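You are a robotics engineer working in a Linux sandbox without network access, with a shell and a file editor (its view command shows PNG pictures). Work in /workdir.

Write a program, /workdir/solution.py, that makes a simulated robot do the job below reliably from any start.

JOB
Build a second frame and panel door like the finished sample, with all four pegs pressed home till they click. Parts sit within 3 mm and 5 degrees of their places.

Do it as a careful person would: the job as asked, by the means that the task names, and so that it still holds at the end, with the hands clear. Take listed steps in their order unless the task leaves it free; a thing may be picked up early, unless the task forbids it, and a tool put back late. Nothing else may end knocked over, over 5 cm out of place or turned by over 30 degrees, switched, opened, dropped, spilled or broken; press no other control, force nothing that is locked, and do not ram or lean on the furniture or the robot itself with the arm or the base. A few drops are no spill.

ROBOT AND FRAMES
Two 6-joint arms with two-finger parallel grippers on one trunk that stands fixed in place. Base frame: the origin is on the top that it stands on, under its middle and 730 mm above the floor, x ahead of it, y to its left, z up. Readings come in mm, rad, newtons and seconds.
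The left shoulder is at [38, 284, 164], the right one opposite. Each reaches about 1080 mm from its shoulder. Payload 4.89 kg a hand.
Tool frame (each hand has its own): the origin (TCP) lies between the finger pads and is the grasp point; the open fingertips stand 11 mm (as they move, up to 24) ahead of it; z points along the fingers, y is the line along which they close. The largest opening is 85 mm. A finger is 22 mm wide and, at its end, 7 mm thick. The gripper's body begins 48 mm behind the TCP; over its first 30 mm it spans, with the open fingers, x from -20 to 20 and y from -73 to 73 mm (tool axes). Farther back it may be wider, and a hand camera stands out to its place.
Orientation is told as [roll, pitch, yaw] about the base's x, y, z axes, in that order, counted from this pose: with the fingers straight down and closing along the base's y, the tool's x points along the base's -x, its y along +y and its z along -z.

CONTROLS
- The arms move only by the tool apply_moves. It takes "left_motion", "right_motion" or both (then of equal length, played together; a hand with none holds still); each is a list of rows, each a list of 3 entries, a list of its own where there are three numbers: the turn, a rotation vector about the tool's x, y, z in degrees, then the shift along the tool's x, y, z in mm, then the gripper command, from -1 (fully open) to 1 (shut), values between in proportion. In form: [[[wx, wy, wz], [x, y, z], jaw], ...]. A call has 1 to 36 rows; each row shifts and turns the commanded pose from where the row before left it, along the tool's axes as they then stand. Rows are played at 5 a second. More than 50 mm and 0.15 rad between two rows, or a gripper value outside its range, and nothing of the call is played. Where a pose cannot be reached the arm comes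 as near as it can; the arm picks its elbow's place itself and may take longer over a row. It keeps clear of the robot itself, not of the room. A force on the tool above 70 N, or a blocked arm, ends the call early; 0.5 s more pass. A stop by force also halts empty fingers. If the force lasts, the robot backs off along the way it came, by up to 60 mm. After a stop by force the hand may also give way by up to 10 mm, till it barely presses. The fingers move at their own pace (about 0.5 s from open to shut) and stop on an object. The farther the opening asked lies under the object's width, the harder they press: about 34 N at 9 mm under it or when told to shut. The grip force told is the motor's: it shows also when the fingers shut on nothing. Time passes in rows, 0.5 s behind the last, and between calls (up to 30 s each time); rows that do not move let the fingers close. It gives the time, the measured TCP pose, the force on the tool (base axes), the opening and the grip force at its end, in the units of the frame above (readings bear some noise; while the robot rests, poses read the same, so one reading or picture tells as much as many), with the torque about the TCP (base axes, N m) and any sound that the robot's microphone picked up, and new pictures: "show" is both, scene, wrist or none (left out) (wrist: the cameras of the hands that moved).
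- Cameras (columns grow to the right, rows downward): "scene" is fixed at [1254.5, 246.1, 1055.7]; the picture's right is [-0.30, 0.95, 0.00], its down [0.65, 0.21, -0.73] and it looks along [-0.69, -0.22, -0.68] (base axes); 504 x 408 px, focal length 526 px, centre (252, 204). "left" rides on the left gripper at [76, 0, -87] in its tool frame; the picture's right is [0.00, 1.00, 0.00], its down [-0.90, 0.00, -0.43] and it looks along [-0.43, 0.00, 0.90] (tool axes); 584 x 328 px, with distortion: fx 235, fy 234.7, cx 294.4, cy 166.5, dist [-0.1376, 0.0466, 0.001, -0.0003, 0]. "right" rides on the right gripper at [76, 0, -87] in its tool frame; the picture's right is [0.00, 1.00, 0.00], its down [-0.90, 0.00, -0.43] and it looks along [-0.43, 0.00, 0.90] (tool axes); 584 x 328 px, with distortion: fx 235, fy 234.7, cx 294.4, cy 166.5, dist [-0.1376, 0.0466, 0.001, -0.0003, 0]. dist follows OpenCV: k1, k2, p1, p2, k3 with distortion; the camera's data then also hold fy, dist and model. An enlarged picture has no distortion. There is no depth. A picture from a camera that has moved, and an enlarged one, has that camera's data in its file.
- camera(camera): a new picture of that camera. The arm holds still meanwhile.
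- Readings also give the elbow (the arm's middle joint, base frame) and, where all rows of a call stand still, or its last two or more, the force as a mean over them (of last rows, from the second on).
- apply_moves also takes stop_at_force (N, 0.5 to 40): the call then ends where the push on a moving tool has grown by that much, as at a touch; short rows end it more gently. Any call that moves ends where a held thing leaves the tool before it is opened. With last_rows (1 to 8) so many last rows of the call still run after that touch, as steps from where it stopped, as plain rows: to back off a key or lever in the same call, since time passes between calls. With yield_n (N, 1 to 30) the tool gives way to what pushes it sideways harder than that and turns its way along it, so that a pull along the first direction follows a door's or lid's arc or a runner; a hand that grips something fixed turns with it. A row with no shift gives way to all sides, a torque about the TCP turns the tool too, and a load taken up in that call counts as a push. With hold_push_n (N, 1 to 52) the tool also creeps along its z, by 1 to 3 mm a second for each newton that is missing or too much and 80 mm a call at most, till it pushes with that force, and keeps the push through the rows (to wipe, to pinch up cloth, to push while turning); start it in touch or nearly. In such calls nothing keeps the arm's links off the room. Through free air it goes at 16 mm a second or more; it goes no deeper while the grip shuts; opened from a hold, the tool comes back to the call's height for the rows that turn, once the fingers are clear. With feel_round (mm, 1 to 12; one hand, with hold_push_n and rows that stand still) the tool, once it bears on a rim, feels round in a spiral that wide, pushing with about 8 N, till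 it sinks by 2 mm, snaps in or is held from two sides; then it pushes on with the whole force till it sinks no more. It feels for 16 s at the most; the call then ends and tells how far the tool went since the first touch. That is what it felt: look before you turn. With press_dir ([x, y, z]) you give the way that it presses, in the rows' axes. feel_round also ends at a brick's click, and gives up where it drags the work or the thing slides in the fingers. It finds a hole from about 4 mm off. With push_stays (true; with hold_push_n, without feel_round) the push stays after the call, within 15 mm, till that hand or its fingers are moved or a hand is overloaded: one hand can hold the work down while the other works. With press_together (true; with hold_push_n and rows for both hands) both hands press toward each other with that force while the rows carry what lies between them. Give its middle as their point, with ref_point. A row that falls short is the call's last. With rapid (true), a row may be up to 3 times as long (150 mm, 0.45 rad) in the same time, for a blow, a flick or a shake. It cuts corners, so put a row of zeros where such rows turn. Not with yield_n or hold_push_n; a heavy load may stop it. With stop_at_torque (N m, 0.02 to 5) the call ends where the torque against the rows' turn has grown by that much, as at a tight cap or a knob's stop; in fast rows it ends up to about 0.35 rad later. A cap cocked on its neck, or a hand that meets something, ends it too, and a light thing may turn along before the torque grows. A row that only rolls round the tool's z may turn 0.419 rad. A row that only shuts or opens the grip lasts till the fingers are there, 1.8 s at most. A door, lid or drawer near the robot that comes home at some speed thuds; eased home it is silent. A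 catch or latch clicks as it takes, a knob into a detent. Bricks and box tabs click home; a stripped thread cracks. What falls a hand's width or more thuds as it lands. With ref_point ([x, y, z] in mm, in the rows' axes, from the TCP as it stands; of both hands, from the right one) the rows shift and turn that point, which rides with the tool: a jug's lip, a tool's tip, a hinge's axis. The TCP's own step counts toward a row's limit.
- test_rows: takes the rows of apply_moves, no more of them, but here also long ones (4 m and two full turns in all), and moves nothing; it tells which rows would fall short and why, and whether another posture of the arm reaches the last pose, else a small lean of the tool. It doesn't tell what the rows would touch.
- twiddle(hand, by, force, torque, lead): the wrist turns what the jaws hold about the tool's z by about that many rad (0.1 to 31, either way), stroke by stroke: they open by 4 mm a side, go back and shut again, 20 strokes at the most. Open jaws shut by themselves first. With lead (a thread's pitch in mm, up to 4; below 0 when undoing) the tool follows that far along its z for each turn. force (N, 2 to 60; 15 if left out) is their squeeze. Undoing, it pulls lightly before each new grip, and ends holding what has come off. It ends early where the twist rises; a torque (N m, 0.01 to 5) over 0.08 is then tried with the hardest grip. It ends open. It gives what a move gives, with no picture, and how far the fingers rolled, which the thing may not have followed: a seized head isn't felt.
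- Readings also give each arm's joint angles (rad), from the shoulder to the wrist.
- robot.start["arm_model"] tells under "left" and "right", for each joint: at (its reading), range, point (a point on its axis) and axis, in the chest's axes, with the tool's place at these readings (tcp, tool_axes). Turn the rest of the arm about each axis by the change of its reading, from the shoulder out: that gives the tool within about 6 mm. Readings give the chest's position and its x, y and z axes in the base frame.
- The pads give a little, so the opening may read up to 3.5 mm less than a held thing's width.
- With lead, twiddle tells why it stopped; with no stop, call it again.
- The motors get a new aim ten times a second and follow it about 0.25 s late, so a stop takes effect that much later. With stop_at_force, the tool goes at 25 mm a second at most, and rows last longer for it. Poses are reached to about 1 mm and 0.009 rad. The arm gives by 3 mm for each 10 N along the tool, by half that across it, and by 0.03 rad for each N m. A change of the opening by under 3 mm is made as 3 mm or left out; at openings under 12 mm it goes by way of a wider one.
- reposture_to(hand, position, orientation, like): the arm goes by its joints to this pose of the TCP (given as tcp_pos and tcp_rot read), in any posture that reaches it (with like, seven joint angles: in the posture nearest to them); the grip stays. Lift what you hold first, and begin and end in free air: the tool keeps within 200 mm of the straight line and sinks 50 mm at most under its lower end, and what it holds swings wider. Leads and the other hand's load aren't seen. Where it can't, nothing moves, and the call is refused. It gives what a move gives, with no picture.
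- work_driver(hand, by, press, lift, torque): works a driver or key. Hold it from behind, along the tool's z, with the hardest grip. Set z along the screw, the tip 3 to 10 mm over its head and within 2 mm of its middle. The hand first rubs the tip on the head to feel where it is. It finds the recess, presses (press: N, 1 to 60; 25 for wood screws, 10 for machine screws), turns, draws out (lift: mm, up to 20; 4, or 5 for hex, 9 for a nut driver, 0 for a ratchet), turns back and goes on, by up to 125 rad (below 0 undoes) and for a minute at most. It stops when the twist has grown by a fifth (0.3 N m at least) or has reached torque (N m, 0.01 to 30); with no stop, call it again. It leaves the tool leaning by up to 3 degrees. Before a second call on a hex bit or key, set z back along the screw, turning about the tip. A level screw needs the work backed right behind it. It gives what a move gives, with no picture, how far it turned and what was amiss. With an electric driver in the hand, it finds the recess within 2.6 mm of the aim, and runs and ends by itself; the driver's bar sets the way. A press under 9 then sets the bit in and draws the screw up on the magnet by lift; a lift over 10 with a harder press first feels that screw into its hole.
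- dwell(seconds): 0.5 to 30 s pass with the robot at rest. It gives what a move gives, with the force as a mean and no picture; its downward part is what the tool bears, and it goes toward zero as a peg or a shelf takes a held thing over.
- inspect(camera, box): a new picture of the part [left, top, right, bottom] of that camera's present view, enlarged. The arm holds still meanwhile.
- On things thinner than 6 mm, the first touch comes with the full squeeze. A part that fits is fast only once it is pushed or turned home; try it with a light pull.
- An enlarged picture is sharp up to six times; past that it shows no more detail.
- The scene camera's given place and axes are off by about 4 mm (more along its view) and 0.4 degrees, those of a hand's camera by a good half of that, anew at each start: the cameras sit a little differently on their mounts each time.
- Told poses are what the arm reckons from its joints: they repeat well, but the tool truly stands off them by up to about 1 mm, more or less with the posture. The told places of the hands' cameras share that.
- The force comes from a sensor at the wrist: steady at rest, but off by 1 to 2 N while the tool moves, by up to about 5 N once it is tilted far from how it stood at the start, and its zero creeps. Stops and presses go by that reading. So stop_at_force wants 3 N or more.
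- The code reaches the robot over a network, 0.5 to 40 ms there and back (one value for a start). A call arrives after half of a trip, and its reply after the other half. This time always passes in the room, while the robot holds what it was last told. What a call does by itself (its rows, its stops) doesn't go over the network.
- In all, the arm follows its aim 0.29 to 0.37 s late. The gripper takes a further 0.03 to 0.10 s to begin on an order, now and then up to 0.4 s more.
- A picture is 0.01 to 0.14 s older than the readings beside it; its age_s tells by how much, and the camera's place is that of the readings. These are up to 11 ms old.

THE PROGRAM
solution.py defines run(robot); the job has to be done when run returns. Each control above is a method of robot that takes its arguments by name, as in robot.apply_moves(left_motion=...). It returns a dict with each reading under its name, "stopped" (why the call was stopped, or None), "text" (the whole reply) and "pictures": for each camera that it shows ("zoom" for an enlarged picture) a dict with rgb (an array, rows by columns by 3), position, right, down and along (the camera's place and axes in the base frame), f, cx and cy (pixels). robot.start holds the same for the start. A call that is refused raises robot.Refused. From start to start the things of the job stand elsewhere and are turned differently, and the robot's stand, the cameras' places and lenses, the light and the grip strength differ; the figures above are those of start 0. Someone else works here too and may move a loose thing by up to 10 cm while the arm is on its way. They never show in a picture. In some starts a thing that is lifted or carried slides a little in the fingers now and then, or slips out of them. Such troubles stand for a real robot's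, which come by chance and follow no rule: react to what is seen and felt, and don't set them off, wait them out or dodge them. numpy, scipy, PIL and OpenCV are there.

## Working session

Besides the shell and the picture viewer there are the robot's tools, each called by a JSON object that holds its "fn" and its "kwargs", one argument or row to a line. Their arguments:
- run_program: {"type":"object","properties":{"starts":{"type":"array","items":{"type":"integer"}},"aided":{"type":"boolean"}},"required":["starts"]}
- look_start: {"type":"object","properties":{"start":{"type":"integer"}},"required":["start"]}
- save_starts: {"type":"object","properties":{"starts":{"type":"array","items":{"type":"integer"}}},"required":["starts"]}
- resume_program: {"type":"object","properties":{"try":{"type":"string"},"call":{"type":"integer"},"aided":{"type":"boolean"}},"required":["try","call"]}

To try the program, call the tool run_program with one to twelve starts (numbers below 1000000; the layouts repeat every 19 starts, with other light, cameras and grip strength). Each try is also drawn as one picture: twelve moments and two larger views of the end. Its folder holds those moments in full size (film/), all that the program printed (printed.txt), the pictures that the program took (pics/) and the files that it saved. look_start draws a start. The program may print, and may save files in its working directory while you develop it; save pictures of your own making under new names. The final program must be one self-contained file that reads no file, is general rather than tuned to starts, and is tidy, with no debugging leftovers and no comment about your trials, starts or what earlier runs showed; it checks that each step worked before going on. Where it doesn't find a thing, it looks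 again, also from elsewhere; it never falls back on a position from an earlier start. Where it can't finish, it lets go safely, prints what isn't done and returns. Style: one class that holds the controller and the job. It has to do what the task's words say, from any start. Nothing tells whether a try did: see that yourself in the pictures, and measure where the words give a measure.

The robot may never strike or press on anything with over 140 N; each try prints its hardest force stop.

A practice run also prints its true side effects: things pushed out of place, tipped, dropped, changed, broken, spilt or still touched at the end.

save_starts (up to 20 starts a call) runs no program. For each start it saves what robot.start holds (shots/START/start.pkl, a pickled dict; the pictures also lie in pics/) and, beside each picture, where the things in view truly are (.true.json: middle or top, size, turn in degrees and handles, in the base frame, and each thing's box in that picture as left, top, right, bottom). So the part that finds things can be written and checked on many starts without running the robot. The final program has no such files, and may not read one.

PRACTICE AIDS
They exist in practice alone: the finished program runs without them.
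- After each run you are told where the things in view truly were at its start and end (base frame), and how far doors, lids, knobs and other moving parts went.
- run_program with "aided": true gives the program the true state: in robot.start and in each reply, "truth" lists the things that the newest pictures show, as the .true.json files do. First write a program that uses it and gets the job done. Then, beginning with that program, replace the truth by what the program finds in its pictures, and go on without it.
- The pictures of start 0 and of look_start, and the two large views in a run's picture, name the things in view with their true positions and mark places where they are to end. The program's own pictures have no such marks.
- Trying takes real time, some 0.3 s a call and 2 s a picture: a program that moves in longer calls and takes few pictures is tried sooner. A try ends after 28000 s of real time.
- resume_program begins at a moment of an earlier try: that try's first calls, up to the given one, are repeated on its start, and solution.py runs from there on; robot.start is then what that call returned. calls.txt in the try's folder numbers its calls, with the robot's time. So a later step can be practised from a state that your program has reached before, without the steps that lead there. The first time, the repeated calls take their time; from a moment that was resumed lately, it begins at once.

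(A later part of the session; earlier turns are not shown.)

```bash
cd /workdir && cat src/30_arm.py
```

```text
    # ------------------------------------------------------------------ the arms

    def tool(self, yaw, pitch=0.0):
        """The tool's axes: a positive pitch swings the fingers toward the camera's side."""
        return self.turned(yaw, pitch) @ FINGERS_DOWN

    def pose(self, hand):
        rot = Rotation.from_euler("xyz", self.reply[f"{hand}_tcp_rot"]).as_matrix() @ FINGERS_DOWN
        return np.array(self.reply[f"{hand}_tcp_pos"], float), rot

    def opening(self):
        return self.reply[f"{self.hand}_opening"]

    def reach(self, hand, pos, rot):
        """What the arm has to spare at this pose (below zero if it must not go there), and its wrist's roll."""
        base, side = self.base[hand], SIDE[hand]
        x, y, z = (pos - 242 * rot[:, 2] - base).tolist()
        radius = math.hypot(x, y)
        if radius < 200:
            return -999.0, 0.0
        bearing = math.atan2(y, x) + side * math.asin(134 / radius)
        cos, sin = math.cos(bearing), math.sin(bearing)
        lean = math.atan2(rot[0, 2] * cos + rot[1, 2] * sin, -rot[2, 2])
        out, up = x * cos + y * sin - 100 * math.cos(lean), z - 100 * math.sin(lean)
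        span = math.hypot(out, up)
        if not 130 < span < 810:
            return -999.0, 0.0
        lift = math.atan2(up, out) + math.acos((425 ** 2 + span ** 2 - 392 ** 2) / (850 * span))
        elbow = base[0] + 425 * math.cos(lift) * cos + min(0.0, 138 * side * sin)
        link = np.array([cos * math.cos(lean), sin * math.cos(lean), math.sin(lean)]) @ rot
        roll = math.degrees(math.atan2(-link[1], -link[0]))
        spare = min(810 - span, elbow - ELBOW_LIMIT, base[2] + up - 130, 3 * (168 - abs(roll)),
                    math.hypot(*(pos - base)[:2]) - 150)
        return spare, roll

    def tall_things(self):
        """Boxes round the arms' feet, the post, the parked hand and the rack beyond the board's left end."""
        square = np.eye(3)
        tall = [(base * [1, 1, 0], square, np.array([68, 68, 230])) for base in self.base.values()]
        tall.append((np.zeros(3), square, np.array([35, 35, 900])))
        tall += [(self.aim[hand][0] + 170 * UP, square, np.array([110, 110, 200]))
                 for hand in self.parked if hand != self.hand]
        if self.board:
            tall.append((self.board.pos + self.board.rot @ [-160, 870, 0], self.board.rot, np.array([52, 300, 215])))
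        return tall

    @staticmethod
    def box_points(boxes, count):
        grid = np.array(list(itertools.product(np.linspace(-1, 1, count), repeat=3)))
        return np.vstack([middle + (grid * half) @ rot.T for middle, rot, half in boxes])

    def hand_points(self, opening):
        """Points over the finger pads, and over the rest of the hand with its camera, in the tool's frame."""
        boxes = self.gripper_boxes(np.zeros(3), np.eye(3), opening)
        behind = [(np.array(middle), np.eye(3), np.array(half))
                  for middle, half in (((81, 0, -98), (26, 24, 24)), ((0, 0, -190), (40, 40, 110)))]
        return self.box_points(boxes[1::3], 6), self.box_points(boxes[:1] + boxes[2::3] + boxes[3::3] + behind, 4)

    @staticmethod
    def between(start, goal, step, whole_turns=0, bulge=0.0, timing=0):
        """Poses from one pose to another; the turn comes early (timing 1), evenly (0) or late (-1)."""
        (first, axes), (last, end_axes) = start, goal
        change = axes.T @ end_axes
        tip = np.cross(UP, change[:, 2])
        swing = tip * math.acos(min(1.0, change[2, 2])) / max(np.linalg.norm(tip), 1e-9)
        twist = (Rotation.from_rotvec(-swing) * Rotation.from_matrix(change)).as_rotvec()[2] + 2 * math.pi * whole_turns
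        count = math.ceil(max((np.linalg.norm(last - first) + 3 * bulge) / step,
                              (1 + abs(timing)) * (np.linalg.norm(swing) + abs(twist)) / 0.14, 1))
        shares = np.arange(1, count + 1)[:, None] / count
        turns = shares + timing * shares * (1 - shares)
        rots = axes @ (Rotation.from_rotvec(turns * swing) * Rotation.from_rotvec(turns * twist * UP)).as_matrix()
        return list(zip(first + shares * (last - first) + np.sin(math.pi * shares) * [bulge, 0, 0], rots))

    def route(self, hand, start, goal, cargo=None):
        """Poses through free air that keep the arm, the hand and its cargo (points in its frame) clear; or None."""
        points = self.hand_points(self.jaw[hand])[1][::3]
        points = points if cargo is None else np.vstack([points, cargo])
        tall = self.tall_things()
        allowed = min([12.0] + [self.distance(pos + points @ rot.T, tall).min() - 2 for pos, rot in (start, goal)])
        spare, roll = self.reach(hand, *start)
        for bulge, timing, turns in itertools.product((0, 60, 130), (0, -1, 1), (0, 1, -1)):
            poses = self.between(start, goal, 45 if cargo is None else 32, turns, bulge, timing)
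            spares, rolls = np.array([self.reach(hand, *pose) for pose in poses]).T
            if (spares.min() > min(-15.0, spare - 1) and np.abs(np.diff(rolls, prepend=roll)).max() < 90
                    and all(self.distance(pos + points @ rot.T, tall).min() > allowed for pos, rot in poses)):
                return poses
        return None

    def rows(self, poses):
        pos, rot = self.aim[self.hand]
        rows = []
        for new_pos, new_rot in poses:
            turn = np.degrees(Rotation.from_matrix(rot.T @ new_rot).as_rotvec())
            rows.append([turn.tolist(), ((new_pos - pos) @ rot).tolist(), 1 - 2 * self.jaw[self.hand] / 85])
            pos, rot = new_pos, new_rot
        return rows

    def unobstructed(self, poses):
        """Whether the robot itself lets the working hand pass through these poses."""
        if all(np.linalg.norm((pos - base)[:2]) > 330 for pos, _ in poses for base in self.base.values()):
            return True
        stride = len(poses) // 30 + 1
        reply = self.robot.test_rows(**{f"{self.hand}_motion": self.rows(poses[::-stride][::-1])})
        return "fall short" not in reply["text"]

    def send(self, rows, **options):
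        self.reply = self.robot.apply_moves(**{f"{self.hand}_motion": rows}, **options)
        self.clicks += any(sound in self.reply["text"] for sound in ("snap", "click"))

    def play(self, poses, **options):
        """Takes the working hand through these poses. Tells whether it got to the end unstopped."""
        hand = self.hand
        self.parked.discard(hand)
        rows = self.rows(poses + poses[-1:])
        for first in range(0, len(rows), 36):
            self.send(rows[first:first + 36], **options)
            if self.reply["stopped"]:
                self.aim[hand] = self.pose(hand)
                return False
        self.aim[hand] = poses[-1]
        return True

    def follow(self, poses):
        """Plays poses through free air, where nothing should stop the hand."""
        if not self.play(poses):
            raise RuntimeError(f"a move was stopped: {self.reply['stopped']}")
        pos, rot = self.pose(self.hand)
        miss = max(np.linalg.norm(pos - poses[-1][0]), 2 * self.angle_between(rot, poses[-1][1]))
        if miss > 2.5:
            self.aim[self.hand] = pos, rot
        if miss > 22:
            raise RuntimeError("the arm fell short")

    def move(self, pos, rot=None, step=25.0):
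        start = self.aim[self.hand]
        self.follow(self.between(start, (pos, start[1] if rot is None else rot), step))

    def feel(self, pos, force, rot=None, step=2.0):
        """Moves straight on till it gets there or the push has grown by this force. Tells whether it got there."""
        start = self.aim[self.hand]
        return self.play(self.between(start, (pos, start[1] if rot is None else rot), step), stop_at_force=force)

    def trim(self, pos, rot):
        """Goes to a pose nearby, and takes out what the arm misses it by."""
        self.move(pos, rot)
        for _ in range(2):
            here = self.pose(self.hand)
            if np.linalg.norm(here[0] - pos) < 0.4 and self.angle_between(here[1], rot) < 0.25:
                break
            self.aim[self.hand] = here
            self.move(pos, rot)

    def set_jaw(self, opening):
        self.jaw[self.hand] = min(opening, 85.0)
        self.send(self.rows([self.aim[self.hand]]))

    def rise(self):
        pos = self.aim[self.hand][0]
        if pos[2] < CLEAR_HEIGHT - 1:
            self.move(np.array([pos[0], pos[1], CLEAR_HEIGHT]), step=15.0)

    def travel(self, hand, pos, rot, then=()):
        """Takes a hand through free air to this pose, if it can get there and to the poses that follow."""
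        self.use(hand)
        self.rise()
        if not self.load:
            self.jaw[hand] = 85.0
        start, cargo = self.aim[hand], self.load and self.load.points
        hub = np.array([430.0, 90.0 * SIDE[hand], 150.0])
        low = np.minimum(start[0], [np.inf, np.inf, 150.0]), start[1]
        for lead, stops in itertools.product(([], [low]), ([], [(hub, rot)], [(hub, start[1])])):
            stops = [start, *lead, *stops, (pos, rot)]
            legs = [self.route(hand, first, second, cargo) for first, second in zip(stops, stops[1:])]
            if None not in legs and self.unobstructed(sum(legs, []) + list(then)):
                self.follow(sum(legs, []))
                return True
        return False

    def park(self):
        """Lifts the working hand high out of the other one's way."""
        hand, side = self.hand, SIDE[self.hand]
        if hand not in self.parked:
            if not self.travel(hand, np.array([335.0, 170.0 * side, 555.0]), self.tool(-20 * side)):
                raise RuntimeError("there is no way to the resting place")
            self.parked.add(hand)

    def use(self, hand):
        if hand != self.hand:
            self.park()
            self.hand = hand

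    # ------------------------------------------------------------------ looking

    def lens_of(self, hand, picture):
        """A hand camera's data, with its place and axes in the tool's frame."""
        pos, rot = self.pose(hand)
        return SimpleNamespace(place=(picture["position"] - pos) @ rot,
                               axes=np.array([picture["right"], picture["down"], picture["along"]]) @ rot,
                               f=picture["f"], centre=np.array([picture["cx"], picture["cy"]]),
                               dist=picture["dist"][:2], size=np.array(picture["rgb"].shape[1::-1]))

    def raw_pixels(self, hand, pos, rot, points):
        """Where points fall in the hand camera's own, distorted picture."""
        lens = self.lens[hand]
        local = ((points - pos) @ rot - lens.place) @ lens.axes.T
        flat = local[:, :2] / np.maximum(local[:, 2:], 1.0)
        square = np.minimum(np.sum(flat ** 2, axis=1, keepdims=True), 3.0)
        return lens.centre + lens.f * flat * (1 + lens.dist[0] * square + lens.dist[1] * square ** 2)

    def snap(self, points, border=10.0):
        """An enlarged picture from the working hand that frames these points."""
        hand, size = self.hand, self.lens[self.hand].size
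        pos, rot = self.pose(hand)
        padded = np.vstack([points + border * np.array([x, y, 0]) for x in (-1, 1) for y in (-1, 1)])
        pixels = np.clip(self.raw_pixels(hand, pos, rot, padded), 0, size)
        low, high = pixels.min(axis=0), pixels.max(axis=0)
        half = size / 2 * np.clip(np.max((high - low) / size), 0.2, 1.0)
        middle = np.clip((low + high) / 2, half, size - half)
        box = [round(float(edge)) for edge in (*(middle - half), *(middle + half))]
        picture = self.robot.inspect(camera=hand, box=box)["pictures"]["zoom"]
        return self.make_view(hand, picture, pos, rot, min(self.opening(), 85.0))

    def look(self, points, offset, hands=HANDS, border=10.0):
        """A view of these points from about this offset from their middle."""
        middle = (points.min(axis=0) + points.max(axis=0)) / 2
        options = []
        for hand in hands:
            roll_now = self.reach(hand, *self.aim[hand])[1]
            for yaw, pitch, shift in itertools.product(range(-180, 180, 30), (-12, 0, 13, 26, 42), (0, 50, 110)):
                rot = self.tool(yaw, pitch)
                pos = middle + offset + [shift, 0, 0] - rot @ self.lens[hand].place
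                spare, roll = self.reach(hand, pos, rot)
                if spare > 0 and pos[2] >= CLEAR_HEIGHT:
                    pixels = self.raw_pixels(hand, pos, rot, points) / self.lens[hand].size
                    outside = np.maximum(np.abs(pixels - [0.5, 0.35]) - [0.33, 0.3], 0).sum(axis=1).mean()
                    cost = 150 * outside + abs(roll - roll_now) / 90 + shift / 10 + 4 * (hand != self.hand)
                    options.append((cost + 10 / (spare + 5), hand, pos, rot))
        for _, hand, pos, rot in sorted(options, key=lambda option: option[0])[:25]:
            if self.clearance(pos, rot, 85.0, self.tall_things())[1] > 15 and self.travel(hand, pos, rot):
                return self.snap(points, border)
        raise RuntimeError("there is no place to look from")
```

```bash
cd /workdir && cat src/40_scene.py
```

```text
    # ------------------------------------------------------------------ keeping track of things

    def others(self, *parts):
        return [thing for thing in self.things if all(thing is not part for part in parts)]

    def loose(self, *kinds):
        return [thing for thing in self.things if thing.kind in kinds and not thing.fitted]

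    def sweep(self, hand):
        """Four views from above that cover this hand's half of the table."""
        views, rot = [], self.tool(0, 25.5)
        for x, y in ((520, 110), (520, 390), (420, 380), (360, 110)):
            eye = np.array([x, SIDE[hand] * y, 430.0])
            if self.travel(hand, eye - rot @ self.lens[hand].place, rot):
                views.append(self.snap(eye * [1, 1, 0] + np.array([[-300, -250, 0], [80, 250, 0]]), 0.0))
        return views

    def find_wooden(self, views, known):
        """The door's parts that these views show and that are not known yet."""
        found = []
        for kinds, count in ((["stile"], 2), (["wide rail", "narrow rail"], 3), (["panel"], 2)):
            wanted = count - sum(thing.kind in kinds for thing in known)
            if wanted:
                found += self.find(views, kinds, wanted, *TABLE, known + found)
        return found

    def calibrate(self, views):
        """Measures how the working hand's camera sits, from views all round the parts that it has seen."""
        hand = self.hand
        handy = np.array([430.0, SIDE[hand] * 200.0, 0.0])
        seen = self.find(views, ["sample"], 1, *TABLE, []) if hand == "right" else []
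        seen += self.find_wooden(views, seen)
        good = [self.part_at(part.kind, part.pos, self.heading(part)) for part in seen if part.kind in WOODEN]
        seen = [part for part in seen if part.kind not in WOODEN] + good
        if good:
            self.fit(good, views, self.without(seen, good), (7, 5, 4, 3, 2, 1.5), hand=hand)
        good = [part for part in good if part.support > 0.65]
        if not good:
            self.mount[hand] = np.zeros(6)
            raise RuntimeError("no part shows clearly")
        middle = min(good, key=lambda part: np.linalg.norm(part.pos - handy)).pos
        middle = handy + np.clip(middle - handy, [-30, -120, 0], [60, 120, 0])
        region = middle + np.array(list(itertools.product((-130, 130), (-130, 130), [PART_MID])))
        around = []
        for yaw, pitch, height in ((-130, 0, 200), (-45, 0, 200), (45, 0, 200), (130, 0, 200), (90, 25, 260), (0, 0, 130)):
            if self.travel(hand, middle + height * UP, self.tool(yaw - 20 * SIDE[hand], pitch)):
                around.append(self.snap(region, 0.0))
        good = [part for part in good if np.linalg.norm(part.pos - middle) < 260] or good
        self.fit(good, around, self.without(seen, good), (7, 6, 5, 4, 3, 2, 1.5, 1.2), hand=hand)
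        good = [part for part in good if part.support > 0.6]
        if len(around) < 4 or not good:
            self.mount[hand] = np.zeros(6)
            raise RuntimeError("the camera could not be calibrated")
        self.fit(good, around, self.without(seen, good), (1.2, 1, 0.8), hand=hand)

    @staticmethod
    def without(things, these):
        return [thing for thing in things if all(thing is not one for one in these)]

    def survey(self):
        """Looks over the whole table and finds whatever is not where it was last seen."""
        views = []
        for hand in sorted(HANDS, key=lambda hand: hand != self.hand):
            own = self.sweep(hand)
            if not self.mount[hand].any():
                self.calibrate(own)
                for view in own:
                    self.remount(view)
            views += own
        known = [thing for thing in self.things if thing.kind not in WOODEN + ("peg",) or thing.fitted
                 or thing.kind != "peg" and self.refit(thing, views)]
        for kind in ("sample", "block"):
            if not any(thing.kind == kind for thing in known):
                known += self.find(views, [kind], 1, *TABLE, known[:0])
        known += self.find_wooden(views, [thing for thing in known if thing.kind != "board"])
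        if not self.board:
            boards = self.candidates(views, "board", TABLE[0], (330, 800), 1)
            if not boards:
                raise RuntimeError("the board is not to be seen")
            board = self.fit(boards, views, (), (8, 5, 3, 2))
            self.fence = self.find_fence(views, board, known)
            across = (self.fence.pos - board.pos) @ board.rot[:, 1]
            self.board = self.beside(board, "board", 0, across - FENCE_OFFSET, 0)
            self.fence = self.beside(self.board, "fence", 0, FENCE_OFFSET, 0)
            known += [self.board, self.fence]
        self.things = known
        self.add_pegs(views)

    def add_pegs(self, views):
        """Notes the pegs that these views show, as far as some are missing."""
        spots = sorted((spot for view in views for spot in self.dark_spots(view, self.things)), key=lambda s: -s.merit)
        tried = []
        for spot in spots:
            x, y, _ = (spot.pos - self.board.pos) @ self.board.rot
            near = [peg.pos for peg in self.things if peg.kind == "peg"]
            if len(near) == 4 or len(tried) == 10 or spot.merit < 0.12:
                break
            if -260 < x < 200 and abs(y) < 550 and all(np.linalg.norm((spot.pos - pos)[:2]) > 12 for pos in near + tried):
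                tried.append(spot.pos)
                showing = [view for view in views if self.visible(view, spot.pos[None], [])[0]]
                peg = self.settle_peg(spot, showing, self.things)
                if peg and all(np.linalg.norm(peg.pos - pos) > 8 for pos in near):
                    self.things.append(peg)

    def search_pegs(self):
        """Looks along the board from over its back edge and its middle, till a loose peg is known."""
        for x, y in itertools.product((-150, 0, 130), (-220, -60, 100, -380, 300, 460)):
            patch = self.board.pos + np.array([[x - 90, y - 100, 6], [x + 90, y + 100, 6]]) @ self.board.rot.T
            views = []
            for offset in ([-30, 40, 250], [10, -40, 250]):
                try:
                    views.append(self.look(patch, np.array(offset)))
                except RuntimeError:
                    continue
            self.add_pegs(views)
            if self.loose("peg"):
                return
        raise RuntimeError("no peg is to be seen")

    def refit(self, part, views, reaches=(4, 2.5, 1.5, 1, 1)):
        """Corrects a thing's pose from these views, if it is about where it was. Tells whether it is."""
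        trial = self.fit([self.copy(part)], views, self.others(part), reaches)
        if part.kind == "peg":
            trial.support *= self.peg_cover(trial, views, self.others(part))
        part.support = trial.support
        if trial.support > 0.55:
            part.pos, part.rot = trial.pos, trial.rot
        return trial.support > 0.55

    def refit_round(self, part, views):
        """Corrects the poses of the things next to a part."""
        for thing in self.others(part):
            if thing.kind != "peg" and self.distance(self.footprint(part), self.boxes([thing])).min() < 45:
                self.refit(thing, views, (2.5, 1.5, 1))

    def examine_peg(self, peg, hands=HANDS):
        """Measures a peg from two sides, also if it has rolled or been moved."""
        for reach, height in ((16, 175), (120, 260)):
            patch = peg.pos + np.array([[-reach, -reach, 0], [reach, reach, 0]])
            sides = [self.turned(self.heading(peg) + turn)[:, 0] * 0.3 * height + height * UP for turn in range(0, 360, 45)]
            body = peg.pos + np.outer(np.linspace(-14, 14, 5), peg.rot[:, 0])
            blocked = [self.hidden(body, peg.pos + side, self.boxes(self.others(peg))).sum() for side in sides]
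            first, second = min(itertools.combinations(range(8), 2), key=lambda pair: blocked[pair[0]] + blocked[pair[1]]
                                - abs((sides[pair[0]] - sides[pair[1]]) @ peg.rot[:, 1]) / 50)
            views = [self.look(patch, sides[first], hands, 16.0)]
            views.append(self.look(patch, sides[second], [self.hand], 16.0))
            self.refit_round(peg, views)
            spots = [spot for view in views for spot in self.dark_spots(view, self.others(peg))]
            spots.sort(key=lambda spot: np.linalg.norm(spot.pos - peg.pos) / 60 - spot.merit)
            best = None
            for spot in [SimpleNamespace(pos=peg.pos, eye=views[0].eye, yaw=self.heading(peg))] + spots[:3]:
                found = self.settle_peg(spot, views, self.others(peg))
                if found and all(np.linalg.norm(found.pos - thing.pos) > 7 for thing in self.others(peg)):
                    best = found if best is None or found.support > best.support + 0.03 else best
                    if best.support > 0.85:
                        break
            if best:
                peg.pos, peg.rot, peg.support = best.pos, best.rot, best.support
                return
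        self.things = self.others(peg)
        raise RuntimeError("a peg is not where it was seen")

    def relocate(self, part):
        """Finds a part again that is no longer quite where it was."""
        if part.hole:
            return self.inspect_door()
        if part.kind == "peg":
            return self.examine_peg(part)
        patch = part.pos + np.array(list(itertools.product((-170, 170), (-200, 200), [0])))
        views = [self.look(patch, np.array([20, side, 350]), border=0.0) for side in (-40, 40)]
        known = [thing for thing in self.others(part) if thing.kind not in ("board", "fence")]
        found = self.find(views, [part.kind], 1, part.pos[:2], (260, 260), known)
        if not found or found[0].support < 0.6:
            raise RuntimeError(f"a {part.kind} is not where it was seen")
        part.pos, part.rot, part.sided = found[0].pos, found[0].rot, found[0].sided

    def confirm(self, part):
        """Measures a part from where the hand is. Tells whether it is still about where it was."""
        if part.hole:
            part.pos[:2] = self.measure_hole(part.hole)[:2]
            return True
        views = [self.snap(self.extent([part]), 16.0)]
        self.refit_round(part, views)
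        if self.refit(part, views) and part.support > 0.7:
            return True
        if part.kind != "peg":
            trial = self.settle(self.fit([self.copy(part)], views, self.others(part), (12, 9, 6)), views, self.others(part))
            if trial.support > max(part.support, 0.6):
                if part.kind != "stile" and trial.rot[:, 0] @ part.rot[:, 0] < 0:
                    trial.rot = trial.rot @ self.turned(180)
                part.pos, part.rot, part.support = trial.pos, trial.rot, trial.support
        return part.support > 0.55

    def find_groove(self, rail):
        """Looks at both sides of a wide rail, and turns its frame so that the groove faces +y."""
        contrasts = []
        for side in (1, -1):
            view = self.look(self.corners(self.boxes([rail])[0]), side * 125 * rail.rot[:, 1] + 185 * UP)
            if not self.refit(rail, [view]):
                return self.relocate(rail)
            contrasts.append(self.groove_contrast(rail, view, side, self.others(rail)))
        if None not in contrasts and max(contrasts) > 1.8 * min(contrasts):
            rail.rot = rail.rot @ self.turned(0 if contrasts[0] > contrasts[1] else 180)
            rail.sided = True
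```

```bash
cd /workdir && cat src/50_handle.py
```

```text
    # ------------------------------------------------------------------ handling things

    def grasp(self, rot, corner, width, spreads, cost):
        """A way to hold a thing, in its frame: the fingertips' lowest edge or corner lies at this point."""
        lean = rot[2, 0]
        pos = corner - self.fingertip(width) * rot[:, 2] + 11 * np.sign(lean) * (abs(lean) > 0.1) * rot[:, 0]
        return SimpleNamespace(pos=pos, rot=rot, width=width, spreads=spreads, cost=cost)

    def cross_grasps(self, along, width, depth, cost=0.0):
        """Ways to grip a part across this width, at this point along it and this far over its middle plane."""
        ways = []
        for yaw, pitch in itertools.product((0, 180), (0, -12, 12, -25, 25)):
            corner = np.array([along + np.sign(pitch) * (11 if yaw else -11), 0, depth])
            ways.append(self.grasp(self.tool(yaw, pitch), corner, width, (22, 14, 8),
                                   cost + abs(pitch) / (4 if depth > 0 else 8)))
        return ways

    def part_grasps(self, part):
        """Ways to take a wooden part near its middle."""
        length, width, _ = KINDS[part.kind]["boxes"][0]
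        return [way for along in np.array([0, -1, 1, -2, 2]) * length / 8
                for way in self.cross_grasps(along, width, GRIP_DEPTH[part.kind], abs(along) / 15)]

    def peg_grasps(self, peg):
        """Ways to pick a peg up from above: across it, or from end to end where it lies close along something."""
        upright = abs(peg.rot[2, 0]) > 0.85
        options = []
        if upright:
            top = peg.pos - 7.5 * np.sign(peg.rot[2, 0]) * -peg.rot[:, 0]
            options = [(self.tool(yaw), top, 10, (14, 8), 0) for yaw in range(0, 360, 30)]
        for yaw, pitch in itertools.product((0, 180), (0, -20, 20, -35, 35) * (not upright)):
            rot = self.tool(self.heading(peg) + yaw, pitch)
            for along in (-9, -6, 3) if pitch else (-7, -12, -2, -19, 8, 15):
                low = peg.pos + along * peg.rot[:, 0]
                for depth in (3.4, 2.2, 6.0):
                    cost = abs(along + 8) / 5 + abs(pitch) / 10 + abs(depth - 3.4)
                    options.append((rot, low - depth * UP, 10, (14, 8, 5), cost))
            rot = self.tool(self.heading(peg) + yaw + 90, pitch)
            for aside in ((0,) if pitch else (0, -4, 4, -7.5, 7.5)) if abs(peg.rot[2, 0]) < 0.25 else ():
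                low = peg.pos + aside * peg.rot[:, 1] - 3.0 * UP
                options.append((rot, low, 33, (12, 7), 3 + abs(aside) / 4 + abs(pitch) / 10))
        grasps = [self.grasp(*option) for option in options]
        for grasp in grasps:
            grasp.pos, grasp.rot = (grasp.pos - peg.pos) @ peg.rot, peg.rot.T @ grasp.rot
        return grasps

    @staticmethod
    def holding(part, grasp):
        return part.pos + part.rot @ grasp.pos, part.rot @ grasp.rot

    def clearance(self, pos, rot, opening, obstacles):
        """The room round the pads (less the floor just under them) and round the rest of the hand."""
        pads, bulk = (pos + points @ rot.T for points in self.hand_points(opening))
        near = [box for box in obstacles if self.distance(pos, [box]) < 330]
        touch = min(self.distance(pads, near).min(), pads[:, 2].min())
        return touch if touch < 0.6 else self.distance(pads + 5 * UP, near).min(), self.distance(bulk, near).min()

    def spread(self, pose, grasp, obstacles):
        """The best opening to come to or leave this grasp with, and what its want of room costs; or None."""
        choices = []
        for n, extra in enumerate((0,) + grasp.spreads):
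            pads, bulk = self.clearance(*pose, min(grasp.width + extra, 85), obstacles)
            if pads > 0.8 and bulk > 3:
                choices.append((1.5 * max(0, 4 - pads) + max(0, 10 - bulk) / 3 + 0.8 * n, grasp.width + extra))
            elif n == 0:
                return None
            if n and choices and choices[-1][0] <= 0.8 * n:
                break
        return min(choices[1:], default=None)

    def plans(self, part, targets, grasps, hands=HANDS):
        """The ways to bring a part to one of these poses with one of these grasps, the best first."""
        obstacles = self.boxes(self.others(part)) + self.tall_things()
        options = []
        for hand, grasp in itertools.product(hands, grasps):
            pos, rot = self.holding(part, grasp)
            spare, roll = min(self.reach(hand, pos, rot), self.reach(hand, self.above(pos), rot))
            change = abs(roll - self.reach(hand, *self.aim[hand])[1]) / 200 + 3 * (hand != self.hand)
            for target in targets if spare > 0 else ():
                pos, rot = self.holding(target, grasp)
                end_spare, end_roll = min(self.reach(hand, pos, rot), self.reach(hand, self.above(pos), rot))
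                if end_spare > 0:
                    cost = grasp.cost + change + abs(end_roll - roll) / 150 + 20 / (min(spare, end_spare) + 6)
                    options.append(SimpleNamespace(hand=hand, grasp=grasp, target=target, cost=cost))
        ready, spreads = [], {}
        for option in sorted(options, key=lambda option: option.cost) + [None]:
            while ready and (option is None or ready[0].cost <= option.cost):
                yield ready.pop(0)
            if option:
                ends = []
                for place in (part, option.target):
                    key = id(option.grasp), id(place)
                    if key not in spreads and None not in ends:
                        spreads[key] = self.spread(self.holding(place, option.grasp), option.grasp, obstacles)
                    ends.append(spreads.get(key))
                if None not in ends:
                    option.cost += ends[0][0] + ends[1][0] - 1.6
                    option.wide, option.release = ends[0][1], ends[1][1]
                    ready = sorted(ready + [option], key=lambda option: option.cost)

    @staticmethod
    def above(pos):
        return np.array([pos[0], pos[1], max(CLEAR_HEIGHT, pos[2] + 45)])

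    def cargo(self, part, grasp):
        """A held part's points in the tool's frame."""
        pos, rot = self.holding(part, grasp)
        return (self.footprint(part)[::3] - pos) @ rot

    def approach(self, part, targets, grasps, hands=HANDS):
        """Brings a hand over a part, by the best plan that the robot can follow. Gives that plan."""
        for plan in itertools.islice(self.plans(part, targets, grasps, hands), 30):
            pick, place = self.holding(part, plan.grasp), self.holding(plan.target, plan.grasp)
            over = self.above(pick[0]), pick[1]
            onward = self.route(plan.hand, over, (self.above(place[0]), place[1]), self.cargo(part, plan.grasp))
            if onward and self.travel(plan.hand, *over, then=[pick, over] + onward + [place]):
                return plan
        raise RuntimeError(f"there is no way to take a {part.kind}")

    def take(self, part, targets, grasps):
        """Closes the jaws on a part, for a move to one of its targets. Both are functions, asked after each look."""
        for _ in range(5):
            plan = self.approach(part, targets(), grasps())
            before = self.copy(part)
            if not self.confirm(part):
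                self.relocate(part)
                continue
            if np.abs(self.extent([part]) - self.extent([before])).max() > 3:
                plan = self.approach(part, targets(), grasps())
            pos, rot = self.holding(part, plan.grasp)
            self.jaw[self.hand] = min(plan.wide, 85.0)
            nearby = [thing for thing in self.things if thing.kind != "board" and self.distance(pos, self.boxes([thing])) < 70]
            lowest = (pos + self.hand_points(plan.wide)[0] @ rot.T)[:, 2].min()
            lift = self.extent(nearby)[:, 2].max() + 7 - lowest
            self.move(pos + lift * UP, rot)
            before = self.copy(part)
            if not self.confirm(part) or np.abs(self.extent([part]) - self.extent([before])).max() > 4:
                self.relocate(part)
                continue
            pos, rot = self.holding(part, plan.grasp)
            self.trim(pos + lift * UP, rot)
            if not self.feel(pos, 5.0, step=3.0):
                short = self.pose(self.hand)[0][2] - pos[2]
                if short > 2.5:
                    self.rise()
                    self.relocate(part)
                    continue
                self.move(pos + (short + 1.0) * UP)
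            plan.idle = self.reply[f"{self.hand}_wrist_force"][2]
            self.set_jaw(max(plan.grasp.width - 12, 0))
            if self.grips(plan):
                plan.part, plan.points = part, self.cargo(part, plan.grasp)
                self.load = plan
                return plan
            self.set_jaw(plan.wide)
            self.rise()
            self.relocate(part)
        raise RuntimeError(f"a {part.kind} could not be gripped")

    def come_shut(self, pos, yaws, then=()):
        """Brings a hand to this place with its fingers shut and pointing down, turned to one of these yaws."""
        options = [(self.angle_between(self.tool(yaw), self.aim[hand][1]) + 500 * (hand != self.hand), hand, yaw)
                   for hand in HANDS for yaw in yaws]
        for _, hand, yaw in sorted(options):
            rot = self.tool(yaw)
            poses = [(stop, rot) for stop in (self.above(pos), pos, *then)]
            if min(self.reach(hand, *pose)[0] for pose in poses) > 0 and self.travel(hand, *poses[0], then=poses[1:]):
                self.jaw[hand] = 0.0
                return self.move(pos)
        raise RuntimeError("no hand gets there to push")

    def release(self, opening):
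        self.load = None
        self.set_jaw(opening)
        self.rise()

    def bring_over(self, plan, target):
        """Lifts the load and carries it over a target."""
        pos, rot = self.holding(target, plan.grasp)
        if not self.travel(self.hand, self.above(pos), rot):
            raise RuntimeError(f"there is no way to carry a {plan.part.kind}")
        if not self.grips(plan):
            self.load = None
            raise RuntimeError(f"a {plan.part.kind} slipped out of the fingers")

    def grips(self, plan):
        return abs(self.opening() + 1 - plan.grasp.width) < 4

    def check_load(self, plan):
        """Measures how the load sits in the jaws and corrects the grasp. Gives by how much it has slid."""
        part, grasp = plan.part, plan.grasp
        pos, rot = self.pose(self.hand)
        expected = self.new_part(part.kind, pos - rot @ grasp.rot.T @ grasp.pos, rot @ grasp.rot.T)
        view = self.snap(self.extent([expected]))
        reaches = (3, 2, 1.5, 1, 0.8, 0.8) if part.kind == "peg" else (9, 7, 5, 3, 2, 1.2, 1.2)
        held = self.fit([self.copy(expected)], [view], (), reaches, free=True)
        if held.support < 0.55:
            return math.inf
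        if part.kind == "peg":
            # One picture tells little of so small a thing's depth and tilt, so only its tip is followed.
            eye, tip = ((point - expected.pos) @ expected.rot for point in (view.eye, held.pos + 16 * held.rot[:, 0]))
            shift = eye + (tip - eye) * eye[2] / (eye[2] - tip[2]) - [16, 0, 0]
            held = self.new_part("peg", expected.pos + expected.rot @ shift, expected.rot)
        grasp.pos, grasp.rot = (pos - held.pos) @ held.rot, held.rot.T @ rot
        return np.abs(self.extent([held]) - self.extent([expected])).max()

    def set_down(self, plan, target):
        """Lowers the load onto a target till it bears there, and lets it go."""
        pos, rot = self.holding(target, plan.grasp)
        self.move(pos + 30 * UP, rot)
        self.feel(pos + 0.3 * UP, 5.0, step=3.0)
        self.release(plan.release)
        plan.part.pos, plan.part.rot = target.pos.copy(), target.rot.copy()

    def carry(self, part, targets):
        """Picks a part up and lays it down at one of these poses."""
        grasps = self.peg_grasps if part.kind == "peg" else self.part_grasps
        plan = self.take(part, lambda: targets, lambda: grasps(part))
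        self.bring_over(plan, plan.target)
        if part.kind != "peg":
            self.check_load(plan)
        self.set_down(plan, plan.target)
        if not self.confirm(part):
            self.relocate(part)

    def free_places(self, part, keep_off, wish):
        """Places on the board where a part can lie clear of everything, the nearest to this point first."""
        cell, board = 5.0, self.board
        local = np.stack(np.meshgrid(np.arange(-175, 176, cell), np.arange(-530, 531, cell), 13.0, indexing="ij"), -1)[:, :, 0]
        points = board.pos + local @ board.rot.T
        free = (self.distance(points, self.boxes(self.others(part, board)) + keep_off) > 8).astype(np.uint8)
        length, width, _ = np.max(KINDS[part.kind]["boxes"], axis=0)
        places = []
        for yaw in (180,) if part.kind == "peg" else (0, 90):
            room = (length + 24, 50) if part.kind == "peg" else (length + 6, width + (6 if part.kind == "panel" else 24))
            kernel = np.ones([int(side / cell) + 1 for side in (room[::-1] if yaw == 90 else room)], np.uint8)
            fits = cv2.erode(free, kernel, borderType=cv2.BORDER_CONSTANT, borderValue=0)
            spare = np.minimum(cv2.distanceTransform(fits, cv2.DIST_L2, 3) * cell, 25)
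            places += [(np.linalg.norm(points[i, j] - wish) - 6 * spare[i, j], points[i, j], yaw) for i, j in np.argwhere(fits)]
        chosen = []
        for _, point, yaw in sorted(places, key=lambda place: place[0]):
            if all(np.linalg.norm(point - other) > 60 for other, _ in chosen):
                chosen.append((point, yaw))
                yield self.part_at(part.kind, point, self.heading(board) + yaw)

    def laid_like(self, peg, place):
        """A peg's pose for laying it down at this place, as it slopes now, just over the board."""
        slope = min(max(self.slope(peg), -45), 45)
        height = BOARD_TOP + 0.5 + self.peg_height(slope)
        return self.new_part("peg", [place.pos[0], place.pos[1], height], self.turned(self.heading(place), slope))

    def put_aside(self, part, keep_off, wish=None):
        """Moves a loose thing to a free place on the board, outside these boxes."""
        if part.kind == "peg":
            self.examine_peg(part)
        for place in itertools.islice(self.free_places(part, keep_off, part.pos if wish is None else wish), 8):
            if part.kind == "peg":
                targets, grasps = [self.laid_like(part, place)], self.peg_grasps(part)
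            else:
                targets, grasps = [place, self.beside(place, part.kind, 0, 0, 180)], self.part_grasps(part)
            if next(self.plans(part, targets, grasps), None):
                return self.carry(part, targets)
        raise RuntimeError(f"a {part.kind} cannot be moved aside")
```

```bash
cd /workdir && cat src/60_job.py
```

```text
    # ------------------------------------------------------------------ the frame and the panels

    def places(self, slot, gap=0.0):
        """The poses that a part may have in this slot, or this far out of it."""
        if slot == "first stile":
            return [self.beside(self.fence, "stile", 0, 30 + gap, 0)]
        kind, x, y, headings, _, _ = SLOTS[slot]
        return [self.beside(self.door["first stile"], kind, x, y + gap, yaw) for yaw in headings]

    @staticmethod
    def gaps(slot):
        return SLOTS[slot][4:] if slot in SLOTS else (7.0, 0.0)

    def nearest_place(self, part, slot):
        return self.copy(max(self.places(slot), key=lambda place: np.sum(place.rot * part.rot)))

    def misfit(self, part, slot):
        """How far a part is out of a slot, and how far the worse of its ends is to one side."""
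        place = self.nearest_place(part, slot)
        half = KINDS[part.kind]["boxes"][-1][0] / 2
        offs = np.array([part.pos - place.pos + end * half * (part.rot[:, 0] - place.rot[:, 0]) for end in (-1, 1)])
        offs = offs @ self.fence.rot
        if slot == "first stile":
            return offs[:, 1].max(), max(abs(offs[:, 0].mean()) - 15, np.ptp(offs[:, 1]))
        return offs[:, 1].max(), max(np.abs(offs[:, 0]).max(), np.ptp(offs[:, 1]))

    def area(self, x_span, y_span):
        """A box over the board, from spans measured from the fence's middle."""
        middle = self.fence.pos + self.fence.rot @ [np.mean(x_span), np.mean(y_span), 0]
        return middle, self.fence.rot, np.array([np.ptp(x_span) / 2, np.ptp(y_span) / 2, 60])

    def lane(self, slot):
        """The box that a part and the fingers sweep on the way into a slot."""
        gap = 10.0 if slot == "first stile" else SLOTS[slot][4]
        local = (self.extent(self.places(slot)[:1] + self.places(slot, gap)[:1]) - self.fence.pos) @ self.fence.rot
        low, high = local.min(axis=0), local.max(axis=0)
        aside, behind = (7, 16) if "stile" in slot else (6, 6) if "panel" in slot else (16, 6)
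        return self.area((low[0] - aside, high[0] + aside), (low[1] - 4, high[1] + behind))

    def intruders(self, box, part):
        return [thing for thing in self.loose(*WOODEN, "peg")
                if thing is not part and self.distance(self.footprint(thing), [box]).min() < 0]

    def inspect_door(self):
        """Measures the door and all that lies on its part of the board."""
        zone = self.area((-150, 150), (-10, 310))
        view = self.look(self.corners(zone) * [1, 1, 0] + PART_MID * UP, 330 * UP, border=0.0)
        shown = [thing for thing in self.things if thing.kind in WOODEN + ("fence",)
                 and self.visible(view, self.footprint(thing), []).mean() > 0.7]
        matched = [thing for thing in shown if self.refit(thing, [view])]
        if matched:
            mount = self.mount[self.hand]
            self.fit(matched, [view], self.without(self.things, matched), (1.5, 1.2, 1), hand=self.hand)
            self.mount[self.hand] = mount
        self.add_pegs([view])
        for part in self.without(shown, matched + [self.fence]):
            self.relocate(part)

    def make_room(self, box, part):
        """Moves loose things other than this part out of a box, and out of the whole work area if it can."""
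        for _ in range(8):
            things = sorted(self.intruders(box, part), key=lambda thing: thing.kind == "peg")
            if not things:
                return
            for thing, keep_off in itertools.product(things, (self.area((-165, 165), (-20, 385)), box)):
                try:
                    self.put_aside(thing, [keep_off, box])
                    break
                except RuntimeError:
                    if self.load or self.without([thing], self.things):
                        raise
        raise RuntimeError("the way into the door cannot be cleared")

    def clear_pegs(self):
        """Takes the pegs out of the work area while there is room round them."""
        for peg in self.intruders(self.area((-150, 150), (0, 240)), None):
            if peg.kind == "peg" and next(self.plans(peg, [peg], self.peg_grasps(peg)), None):
                self.put_aside(peg, [self.area((-165, 165), (-20, 385))])

    def tenon_offsets(self):
        """How far the free end of each rail is to one side of its place."""
        stile = self.door["first stile"]
        ends = [[(self.door[slot].pos + end * self.door[slot].rot[:, 0] - stile.pos) @ stile.rot for end in (-97, 97)]
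                for slot in RAILS]
        return np.array([max(pair, key=lambda end: end[1])[0] - SLOTS[slot][1] for slot, pair in zip(RAILS, ends)])

    def slide_grasps(self, part, slot):
        """Ways to grip a part that keep the fingers out of the door's way."""
        outer = np.sign(part.rot[:, 0] @ self.fence.rot[:, 1])
        widths = [box[1] for box in KINDS[part.kind]["boxes"]]
        if slot in RAILS:
            return (self.cross_grasps(-30 * outer, widths[0], GRIP_DEPTH[part.kind], 9.0 * part.fitted)
                    + self.cross_grasps(92 * outer, widths[1], -4.0, 6.0))
        if part.kind == "panel":
            return self.cross_grasps(45 * outer, widths[0], OVER_TENONS)
        depth = OVER_TENONS if slot in SLOTS else GRIP_DEPTH[part.kind]
        return [way for along in (0, -55, 55) for way in self.cross_grasps(along, widths[0], depth, abs(along) / 10)]

    def slide(self, part, slot):
        """Grips a part that lies before its slot and slides it in over the board, feeling for the way."""
        sideways, outward = self.fence.rot[:, 0], self.fence.rot[:, 1]
        start_gap, end_gap = self.gaps(slot)
        seen, home = self.copy(part), self.nearest_place(part, slot)
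        if slot == "first stile":
            home.pos += sideways * np.clip((part.pos - home.pos) @ sideways, -12, 12)
        elif slot == "second stile":
            home.pos += sideways * self.tenon_offsets().mean()
        end = self.new_part(part.kind, home.pos + max(end_gap, 1.0) * outward, home.rot)
        plan = self.take(part, lambda: [end], lambda: self.slide_grasps(part, slot))
        self.load = None
        if np.linalg.norm(part.pos - seen.pos) > 4:
            return self.release(plan.wide)
        home.pos += (part.pos - seen.pos) * [1, 1, 0]
        self.refit(part, [self.snap(self.extent([part]), 25.0)], (2.5, 1.5, 1, 0.8))
        pos, rot = self.pose(self.hand)
        gap = (part.pos - home.pos) @ outward
        turn = home.rot @ part.rot.T
        goal, rot = home.pos + turn @ (pos - part.pos), turn @ rot
        goal[2] = pos[2] + np.clip((self.reply[f"{self.hand}_wrist_force"][2] - plan.idle - 0.5) / 7, 0, 0.6)
        if 8 < gap < start_gap - 5 and self.misfit(seen, slot)[1] > 2.5:
            self.feel(pos + (start_gap - gap) * outward, 15.0)
            gap = start_gap
        for shift in (0.0, 0.0, 1.0, -1.0, 2.0, -2.0):
            self.trim(goal + shift * sideways + gap * outward, rot)
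            self.feel(goal + shift * sideways + (end_gap or -2.0) * outward, 7.0, rot, step=2.5)
            gap = (self.pose(self.hand)[0] - goal) @ outward
            if gap < end_gap + 3:
                break
            gap += 2.5
        else:
            gap = start_gap
            self.feel(goal + gap * outward, 15.0)
        self.aim[self.hand] = self.pose(self.hand)
        part.pos, part.rot = home.pos + max(gap, 0.0) * outward, home.rot
        return self.release(plan.release)

    def square_rails(self):
        """Swings the rails' free ends to where the second stile's mortises will meet them."""
        for _ in range(5):
            offsets = self.tenon_offsets()
            if np.ptp(offsets) < 1.4 and np.abs(offsets).max() < 2:
                return
            slot = RAILS[np.abs(offsets).argmax()]
            self.slide(self.door[slot], slot)
            self.inspect_door()

    def shove(self, part, slot, along, force):
        """Pushes a part home with the side of the shut fingers, at this point along the fence from its middle."""
        outward, sideways = self.fence.rot[:, 1], self.fence.rot[:, 0]
        half = np.max((self.extent([part]) - part.pos) @ outward)
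        contact = (half + 11) * outward + along * sideways + (14.5 + self.fingertip(0) - PART_MID) * UP
        start = part.pos + contact + 5 * outward
        place = self.places(slot)[0].pos
        end = start + ((place + contact - start) @ outward - (0 if part.kind == "panel" else 6)) * outward
        self.come_shut(start + 26 * UP, self.heading(self.fence) + np.array([90, -90]), [start, end])
        if not self.feel(start, 5.0, step=3.0):
            raise RuntimeError("something lies behind the door")
        self.feel(end, force)
        gap = (self.pose(self.hand)[0] - contact - place) @ outward
        part.pos = part.pos + (max(gap, 0) - (part.pos - place) @ outward) * outward
        self.move(self.aim[self.hand][0] + 4 * outward)
        self.rise()

    def push_home(self, part, slot):
        for along, force in [(0.0, 7.0)] if part.kind == "panel" else [(0.0, 14.0), (-90.0, 10.0), (90.0, 10.0)]:
            self.shove(part, slot, along, force)

    def choose(self, slots):
        """The slot and loose part to go on with: one that lies before its slot, else the least hindered."""
        def effort(pair):
            slot, part = pair
            gap, aside = self.misfit(part, slot)
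            return 1000 * len(self.intruders(self.lane(slot), part)) + 500 * (aside > 6) + abs(gap) + aside

        pairs = [(slot, part) for slot in slots for part in self.loose(SLOTS[slot][0] if slot in SLOTS else "stile")]
        if not pairs:
            raise RuntimeError(f"the {slots[0]} is not to be seen")
        return min(pairs, key=effort)

    def fit_part(self, slots):
        """Fits a part into one of these slots."""
        slot, part = self.choose(slots)
        start_gap, end_gap = self.gaps(slot)
        self.make_room(self.lane(slot), part)
        for attempt in range(8):
            gap, aside = self.misfit(part, slot)
            if not part.sided:
                self.find_groove(part)
                gap, aside = self.misfit(part, slot)
            if not (-4 < gap < start_gap + 10 and aside < 8 and self.is_flat(part)):
                self.carry(part, self.places(slot, start_gap))
            elif not part.sided:
                continue
            elif gap < 1.6 + 0.15 * attempt and aside < (2.6 if part.kind == "panel" else 1.8 + 0.1 * attempt):
                part.fitted = True
                self.door[slot] = part
                return
            else:
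                if slot == "second stile" and gap > start_gap - 5:
                    self.square_rails()
                if gap > end_gap + 4 or not end_gap:
                    self.slide(part, slot)
                if end_gap and self.misfit(part, slot)[0] < end_gap + 4:
                    self.push_home(part, slot)
            self.inspect_door()
        raise RuntimeError(f"the {slot} does not go home")

    # ------------------------------------------------------------------ the pegs

    def hole(self, name):
        """The middle of a peg hole's rim."""
        stile = self.door[name[0]]
        return stile.pos + stile.rot @ KINDS["stile"]["holes"][name[1]]

    def measure_hole(self, name):
        """Measures a hole, with its stile, from where the hand is."""
        self.refit(self.door[name[0]], [self.snap(self.hole(name)[None], 35.0)], (3, 2, 1.5, 1, 0.8))
        return self.hole(name)

    def upright_in(self, name, depth):
        """The poses of a peg that stands this deep in a hole."""
        middle = self.hole(name) + (16.5 - depth) * UP
        return [self.new_part("peg", middle, self.turned(yaw, 90)) for yaw in range(0, 360, 30)]

    def head_grasps(self, peg):
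        """Ways to take a peg by its head so that it can be stood in a hole."""
        if peg.rot[2, 0] < -0.95:
            return self.peg_grasps(peg)
        if abs(peg.rot[2, 0]) > 0.15 or abs(peg.pos[2] - KINDS["peg"]["mid"]) > 2:
            return []
        return [self.grasp(self.tool(180, 60), np.array([-7.8, 0, -3.8]), 10, (12,), 0)]

    def hovering(self, plan, name, height):
        """The hand's pose when the tip of the peg that it holds is this high over a hole."""
        return self.holding(self.new_part("peg", self.hole(name) + (16.5 + height) * UP, plan.target.rot), plan.grasp)

    def stand_peg(self, name):
        """Picks a loose peg up and stands it in this hole."""
        if not self.loose("peg"):
            self.search_pegs()

        def plan_for(peg):
            return next(self.plans(peg, self.upright_in(name, 10), self.head_grasps(peg)), None)

        def effort(peg):
            plan = next(self.plans(peg, [peg], self.peg_grasps(peg)), None)
            return -1 if plan_for(peg) else plan.cost if plan else 99

        peg = min(self.loose("peg"), key=effort)
        if not plan_for(peg):
            self.put_aside(peg, [self.area((-190, 190), (-60, 290))], self.fence.pos + self.fence.rot @ [30, -140, 0])
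        self.examine_peg(peg)
        plan = self.take(peg, lambda: self.upright_in(name, 10), lambda: self.head_grasps(peg))
        pos, rot = self.pose(self.hand)
        plan.grasp.pos, plan.grasp.rot = (pos - peg.pos) @ peg.rot * [1, 0, 1], peg.rot.T @ rot
        self.bring_over(plan, plan.target)
        self.move(*self.hovering(plan, name, 9.0))
        if self.slope(peg) < 45 and self.check_load(plan) > 3.5:
            raise RuntimeError("a peg has slid in the fingers")
        self.insert_peg(plan, name)

    def shift_peg(self, name):
        """Draws the standing peg out and stands it in another hole."""
        peg = self.standing
        plan = self.take(peg, lambda: self.upright_in(name, 10), lambda: self.head_grasps(peg))
        self.standing, peg.hole, peg.fitted = None, None, False
        if not self.feel(self.aim[self.hand][0] + 24 * UP, 8.0):
            raise RuntimeError("a peg does not come out")
        self.bring_over(plan, plan.target)
        self.move(*self.hovering(plan, name, 9.0))
        self.insert_peg(plan, name)

    def insert_peg(self, plan, name):
        """Feels for a hole with the tip of the held peg, and lets the peg go in it."""
        self.measure_hole(name)
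        pos, rot = self.hovering(plan, name, 2.0)
        ways = np.array([self.unit(rot[:, 0] * [1, 1, 0]), rot[:, 1]])
        for shift in np.array(HOLE_SEARCH) @ ways:
            self.trim(pos + shift, rot)
            self.feel(pos + shift - 12 * UP, 4.0, step=1.0)
            if 4.5 < pos[2] - self.pose(self.hand)[0][2] < 10:
                self.feel(pos + shift - 12 * UP, 7.0, step=1.0)
            depth = pos[2] - 2 - self.pose(self.hand)[0][2]
            if depth > 6:
                break
            self.move(self.aim[self.hand][0] + (depth + 2) * UP)
        else:
            raise RuntimeError("a peg does not find its hole")
        peg = self.standing = plan.part
        peg.pos, peg.rot = self.hole(name) + (16.5 - depth) * UP, plan.target.rot
        peg.hole, peg.fitted = name, True
        self.load = None
        self.set_jaw(plan.release)
        self.move(self.aim[self.hand][0] - 22 * rot[:, 2])
        self.rise()

    def press_peg(self):
        """Presses the standing peg with the shut fingertips, harder and harder, and listens for its click."""
        peg, clicks = self.standing, self.clicks
        rim = self.hole(peg.hole) + self.fingertip(0) * UP
        self.come_shut(rim + 32 * UP, range(-180, 180, 30))
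        if self.feel(rim + 8 * UP, 5.0):
            self.things, self.standing = self.others(peg), None
            raise RuntimeError("no peg stands in the hole")
        for force in (20, 35, 52):
            if self.clicks == clicks:
                self.play([self.aim[self.hand]] * 6, hold_push_n=force)
        pos, rot = self.aim[self.hand] = self.pose(self.hand)
        self.play(self.between((pos, rot), (pos + 35 * UP, rot), 7.0))
        self.aim[self.hand] = self.pose(self.hand)
        self.rise()
        proud = pos[2] - rim[2]
        peg.pos[2] = PART_TOP + proud - 15.5
        if proud > 16.5:
            self.push_home(self.door["second stile"], "second stile")
            raise RuntimeError("a peg does not go down")
        if self.clicks > clicks:
            self.pegged.add(peg.hole)
            self.standing = None
        else:
            peg.tried.add(peg.hole)

    def fit_peg(self, holes):
        """Takes a peg to one of these free holes after the other, till it clicks in one."""
        if self.misfit(self.door["second stile"], "second stile")[0] > 0.9:
            self.push_home(self.door["second stile"], "second stile")
        if not self.standing:
            self.stand_peg(holes[0])
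        peg = self.standing
        while self.standing:
            untried = [name for name in holes if name not in peg.tried]
            if not untried:
                peg.tried.clear()
                raise RuntimeError("a peg clicks in none of the holes")
            if peg.hole not in untried:
                self.shift_peg(min(untried, key=lambda name: np.linalg.norm(self.hole(name) - peg.pos)))
            self.press_peg()

    # ------------------------------------------------------------------ the job

    def missing(self):
        slots = [slot for slot in ("first stile", *SLOTS) if slot not in self.door]
        return slots, [name for name in PEG_HOLES if name not in self.pegged]

    def review(self):
        """Takes the parts that have left their slots off the list of those in place."""
        for slot, part in list(self.door.items()):
            if "first stile" not in self.door or not self.is_flat(part) or max(self.misfit(part, slot)) > 7:
                part.fitted = False
                del self.door[slot]

    def next_step(self):
        if not self.door or not self.missing()[0]:
            self.inspect_door()
        self.review()
        slots, holes = self.missing()
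        if not slots:
            return self.fit_peg(holes)
        if slots[0] == "first stile":
            self.clear_pegs()
        stage = slots[0].split()[-1]
        return self.fit_part([slot for slot in slots if slot.endswith(stage)] if stage != "stile" else slots[:1])

    def let_go(self):
        """Puts back whatever is held and lifts the hand clear."""
        plan = self.load
        if plan and self.grips(plan):
            plan.release, place = plan.wide, self.copy(plan.part)
            if place.kind == "peg" and abs(self.slope(place)) > 45:
                free = self.free_places(plan.part, [self.area((-190, 190), (-60, 290))], place.pos)
                targets = [self.laid_like(place, spot) for spot in itertools.islice(free, 12)]
                place = getattr(next(self.plans(place, targets, [plan.grasp], [self.hand]), None), "target", place)
            self.bring_over(plan, place)
            self.set_down(plan, place)
        elif self.opening() > self.jaw[self.hand] + 2:
            self.set_jaw(self.opening() + 8)
        self.load = None
        self.rise()

    def attempt(self, *steps):
        """Runs these steps till one goes wrong. Tells whether none did."""
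        try:
            for step in steps:
                step()
        except (RuntimeError, self.robot.Refused) as trouble:
            print(f"Setback: {trouble}")
            return False
        return True

    def build(self):
        self.hand = "left"
        self.use("right")
        lost, setbacks = True, 0
        while any(self.missing()) and setbacks < 8:
            lost = not self.attempt(*[self.let_go, self.survey] * lost, self.next_step)
            setbacks += lost
        self.attempt(self.let_go, self.park)
        slots, holes = self.missing()
        if slots or holes:
            print(f"Not done: {', '.join(slots + [f'{len(holes)} of the pegs'])}")


def run(robot):
    DoorBuilder(robot).build()
```

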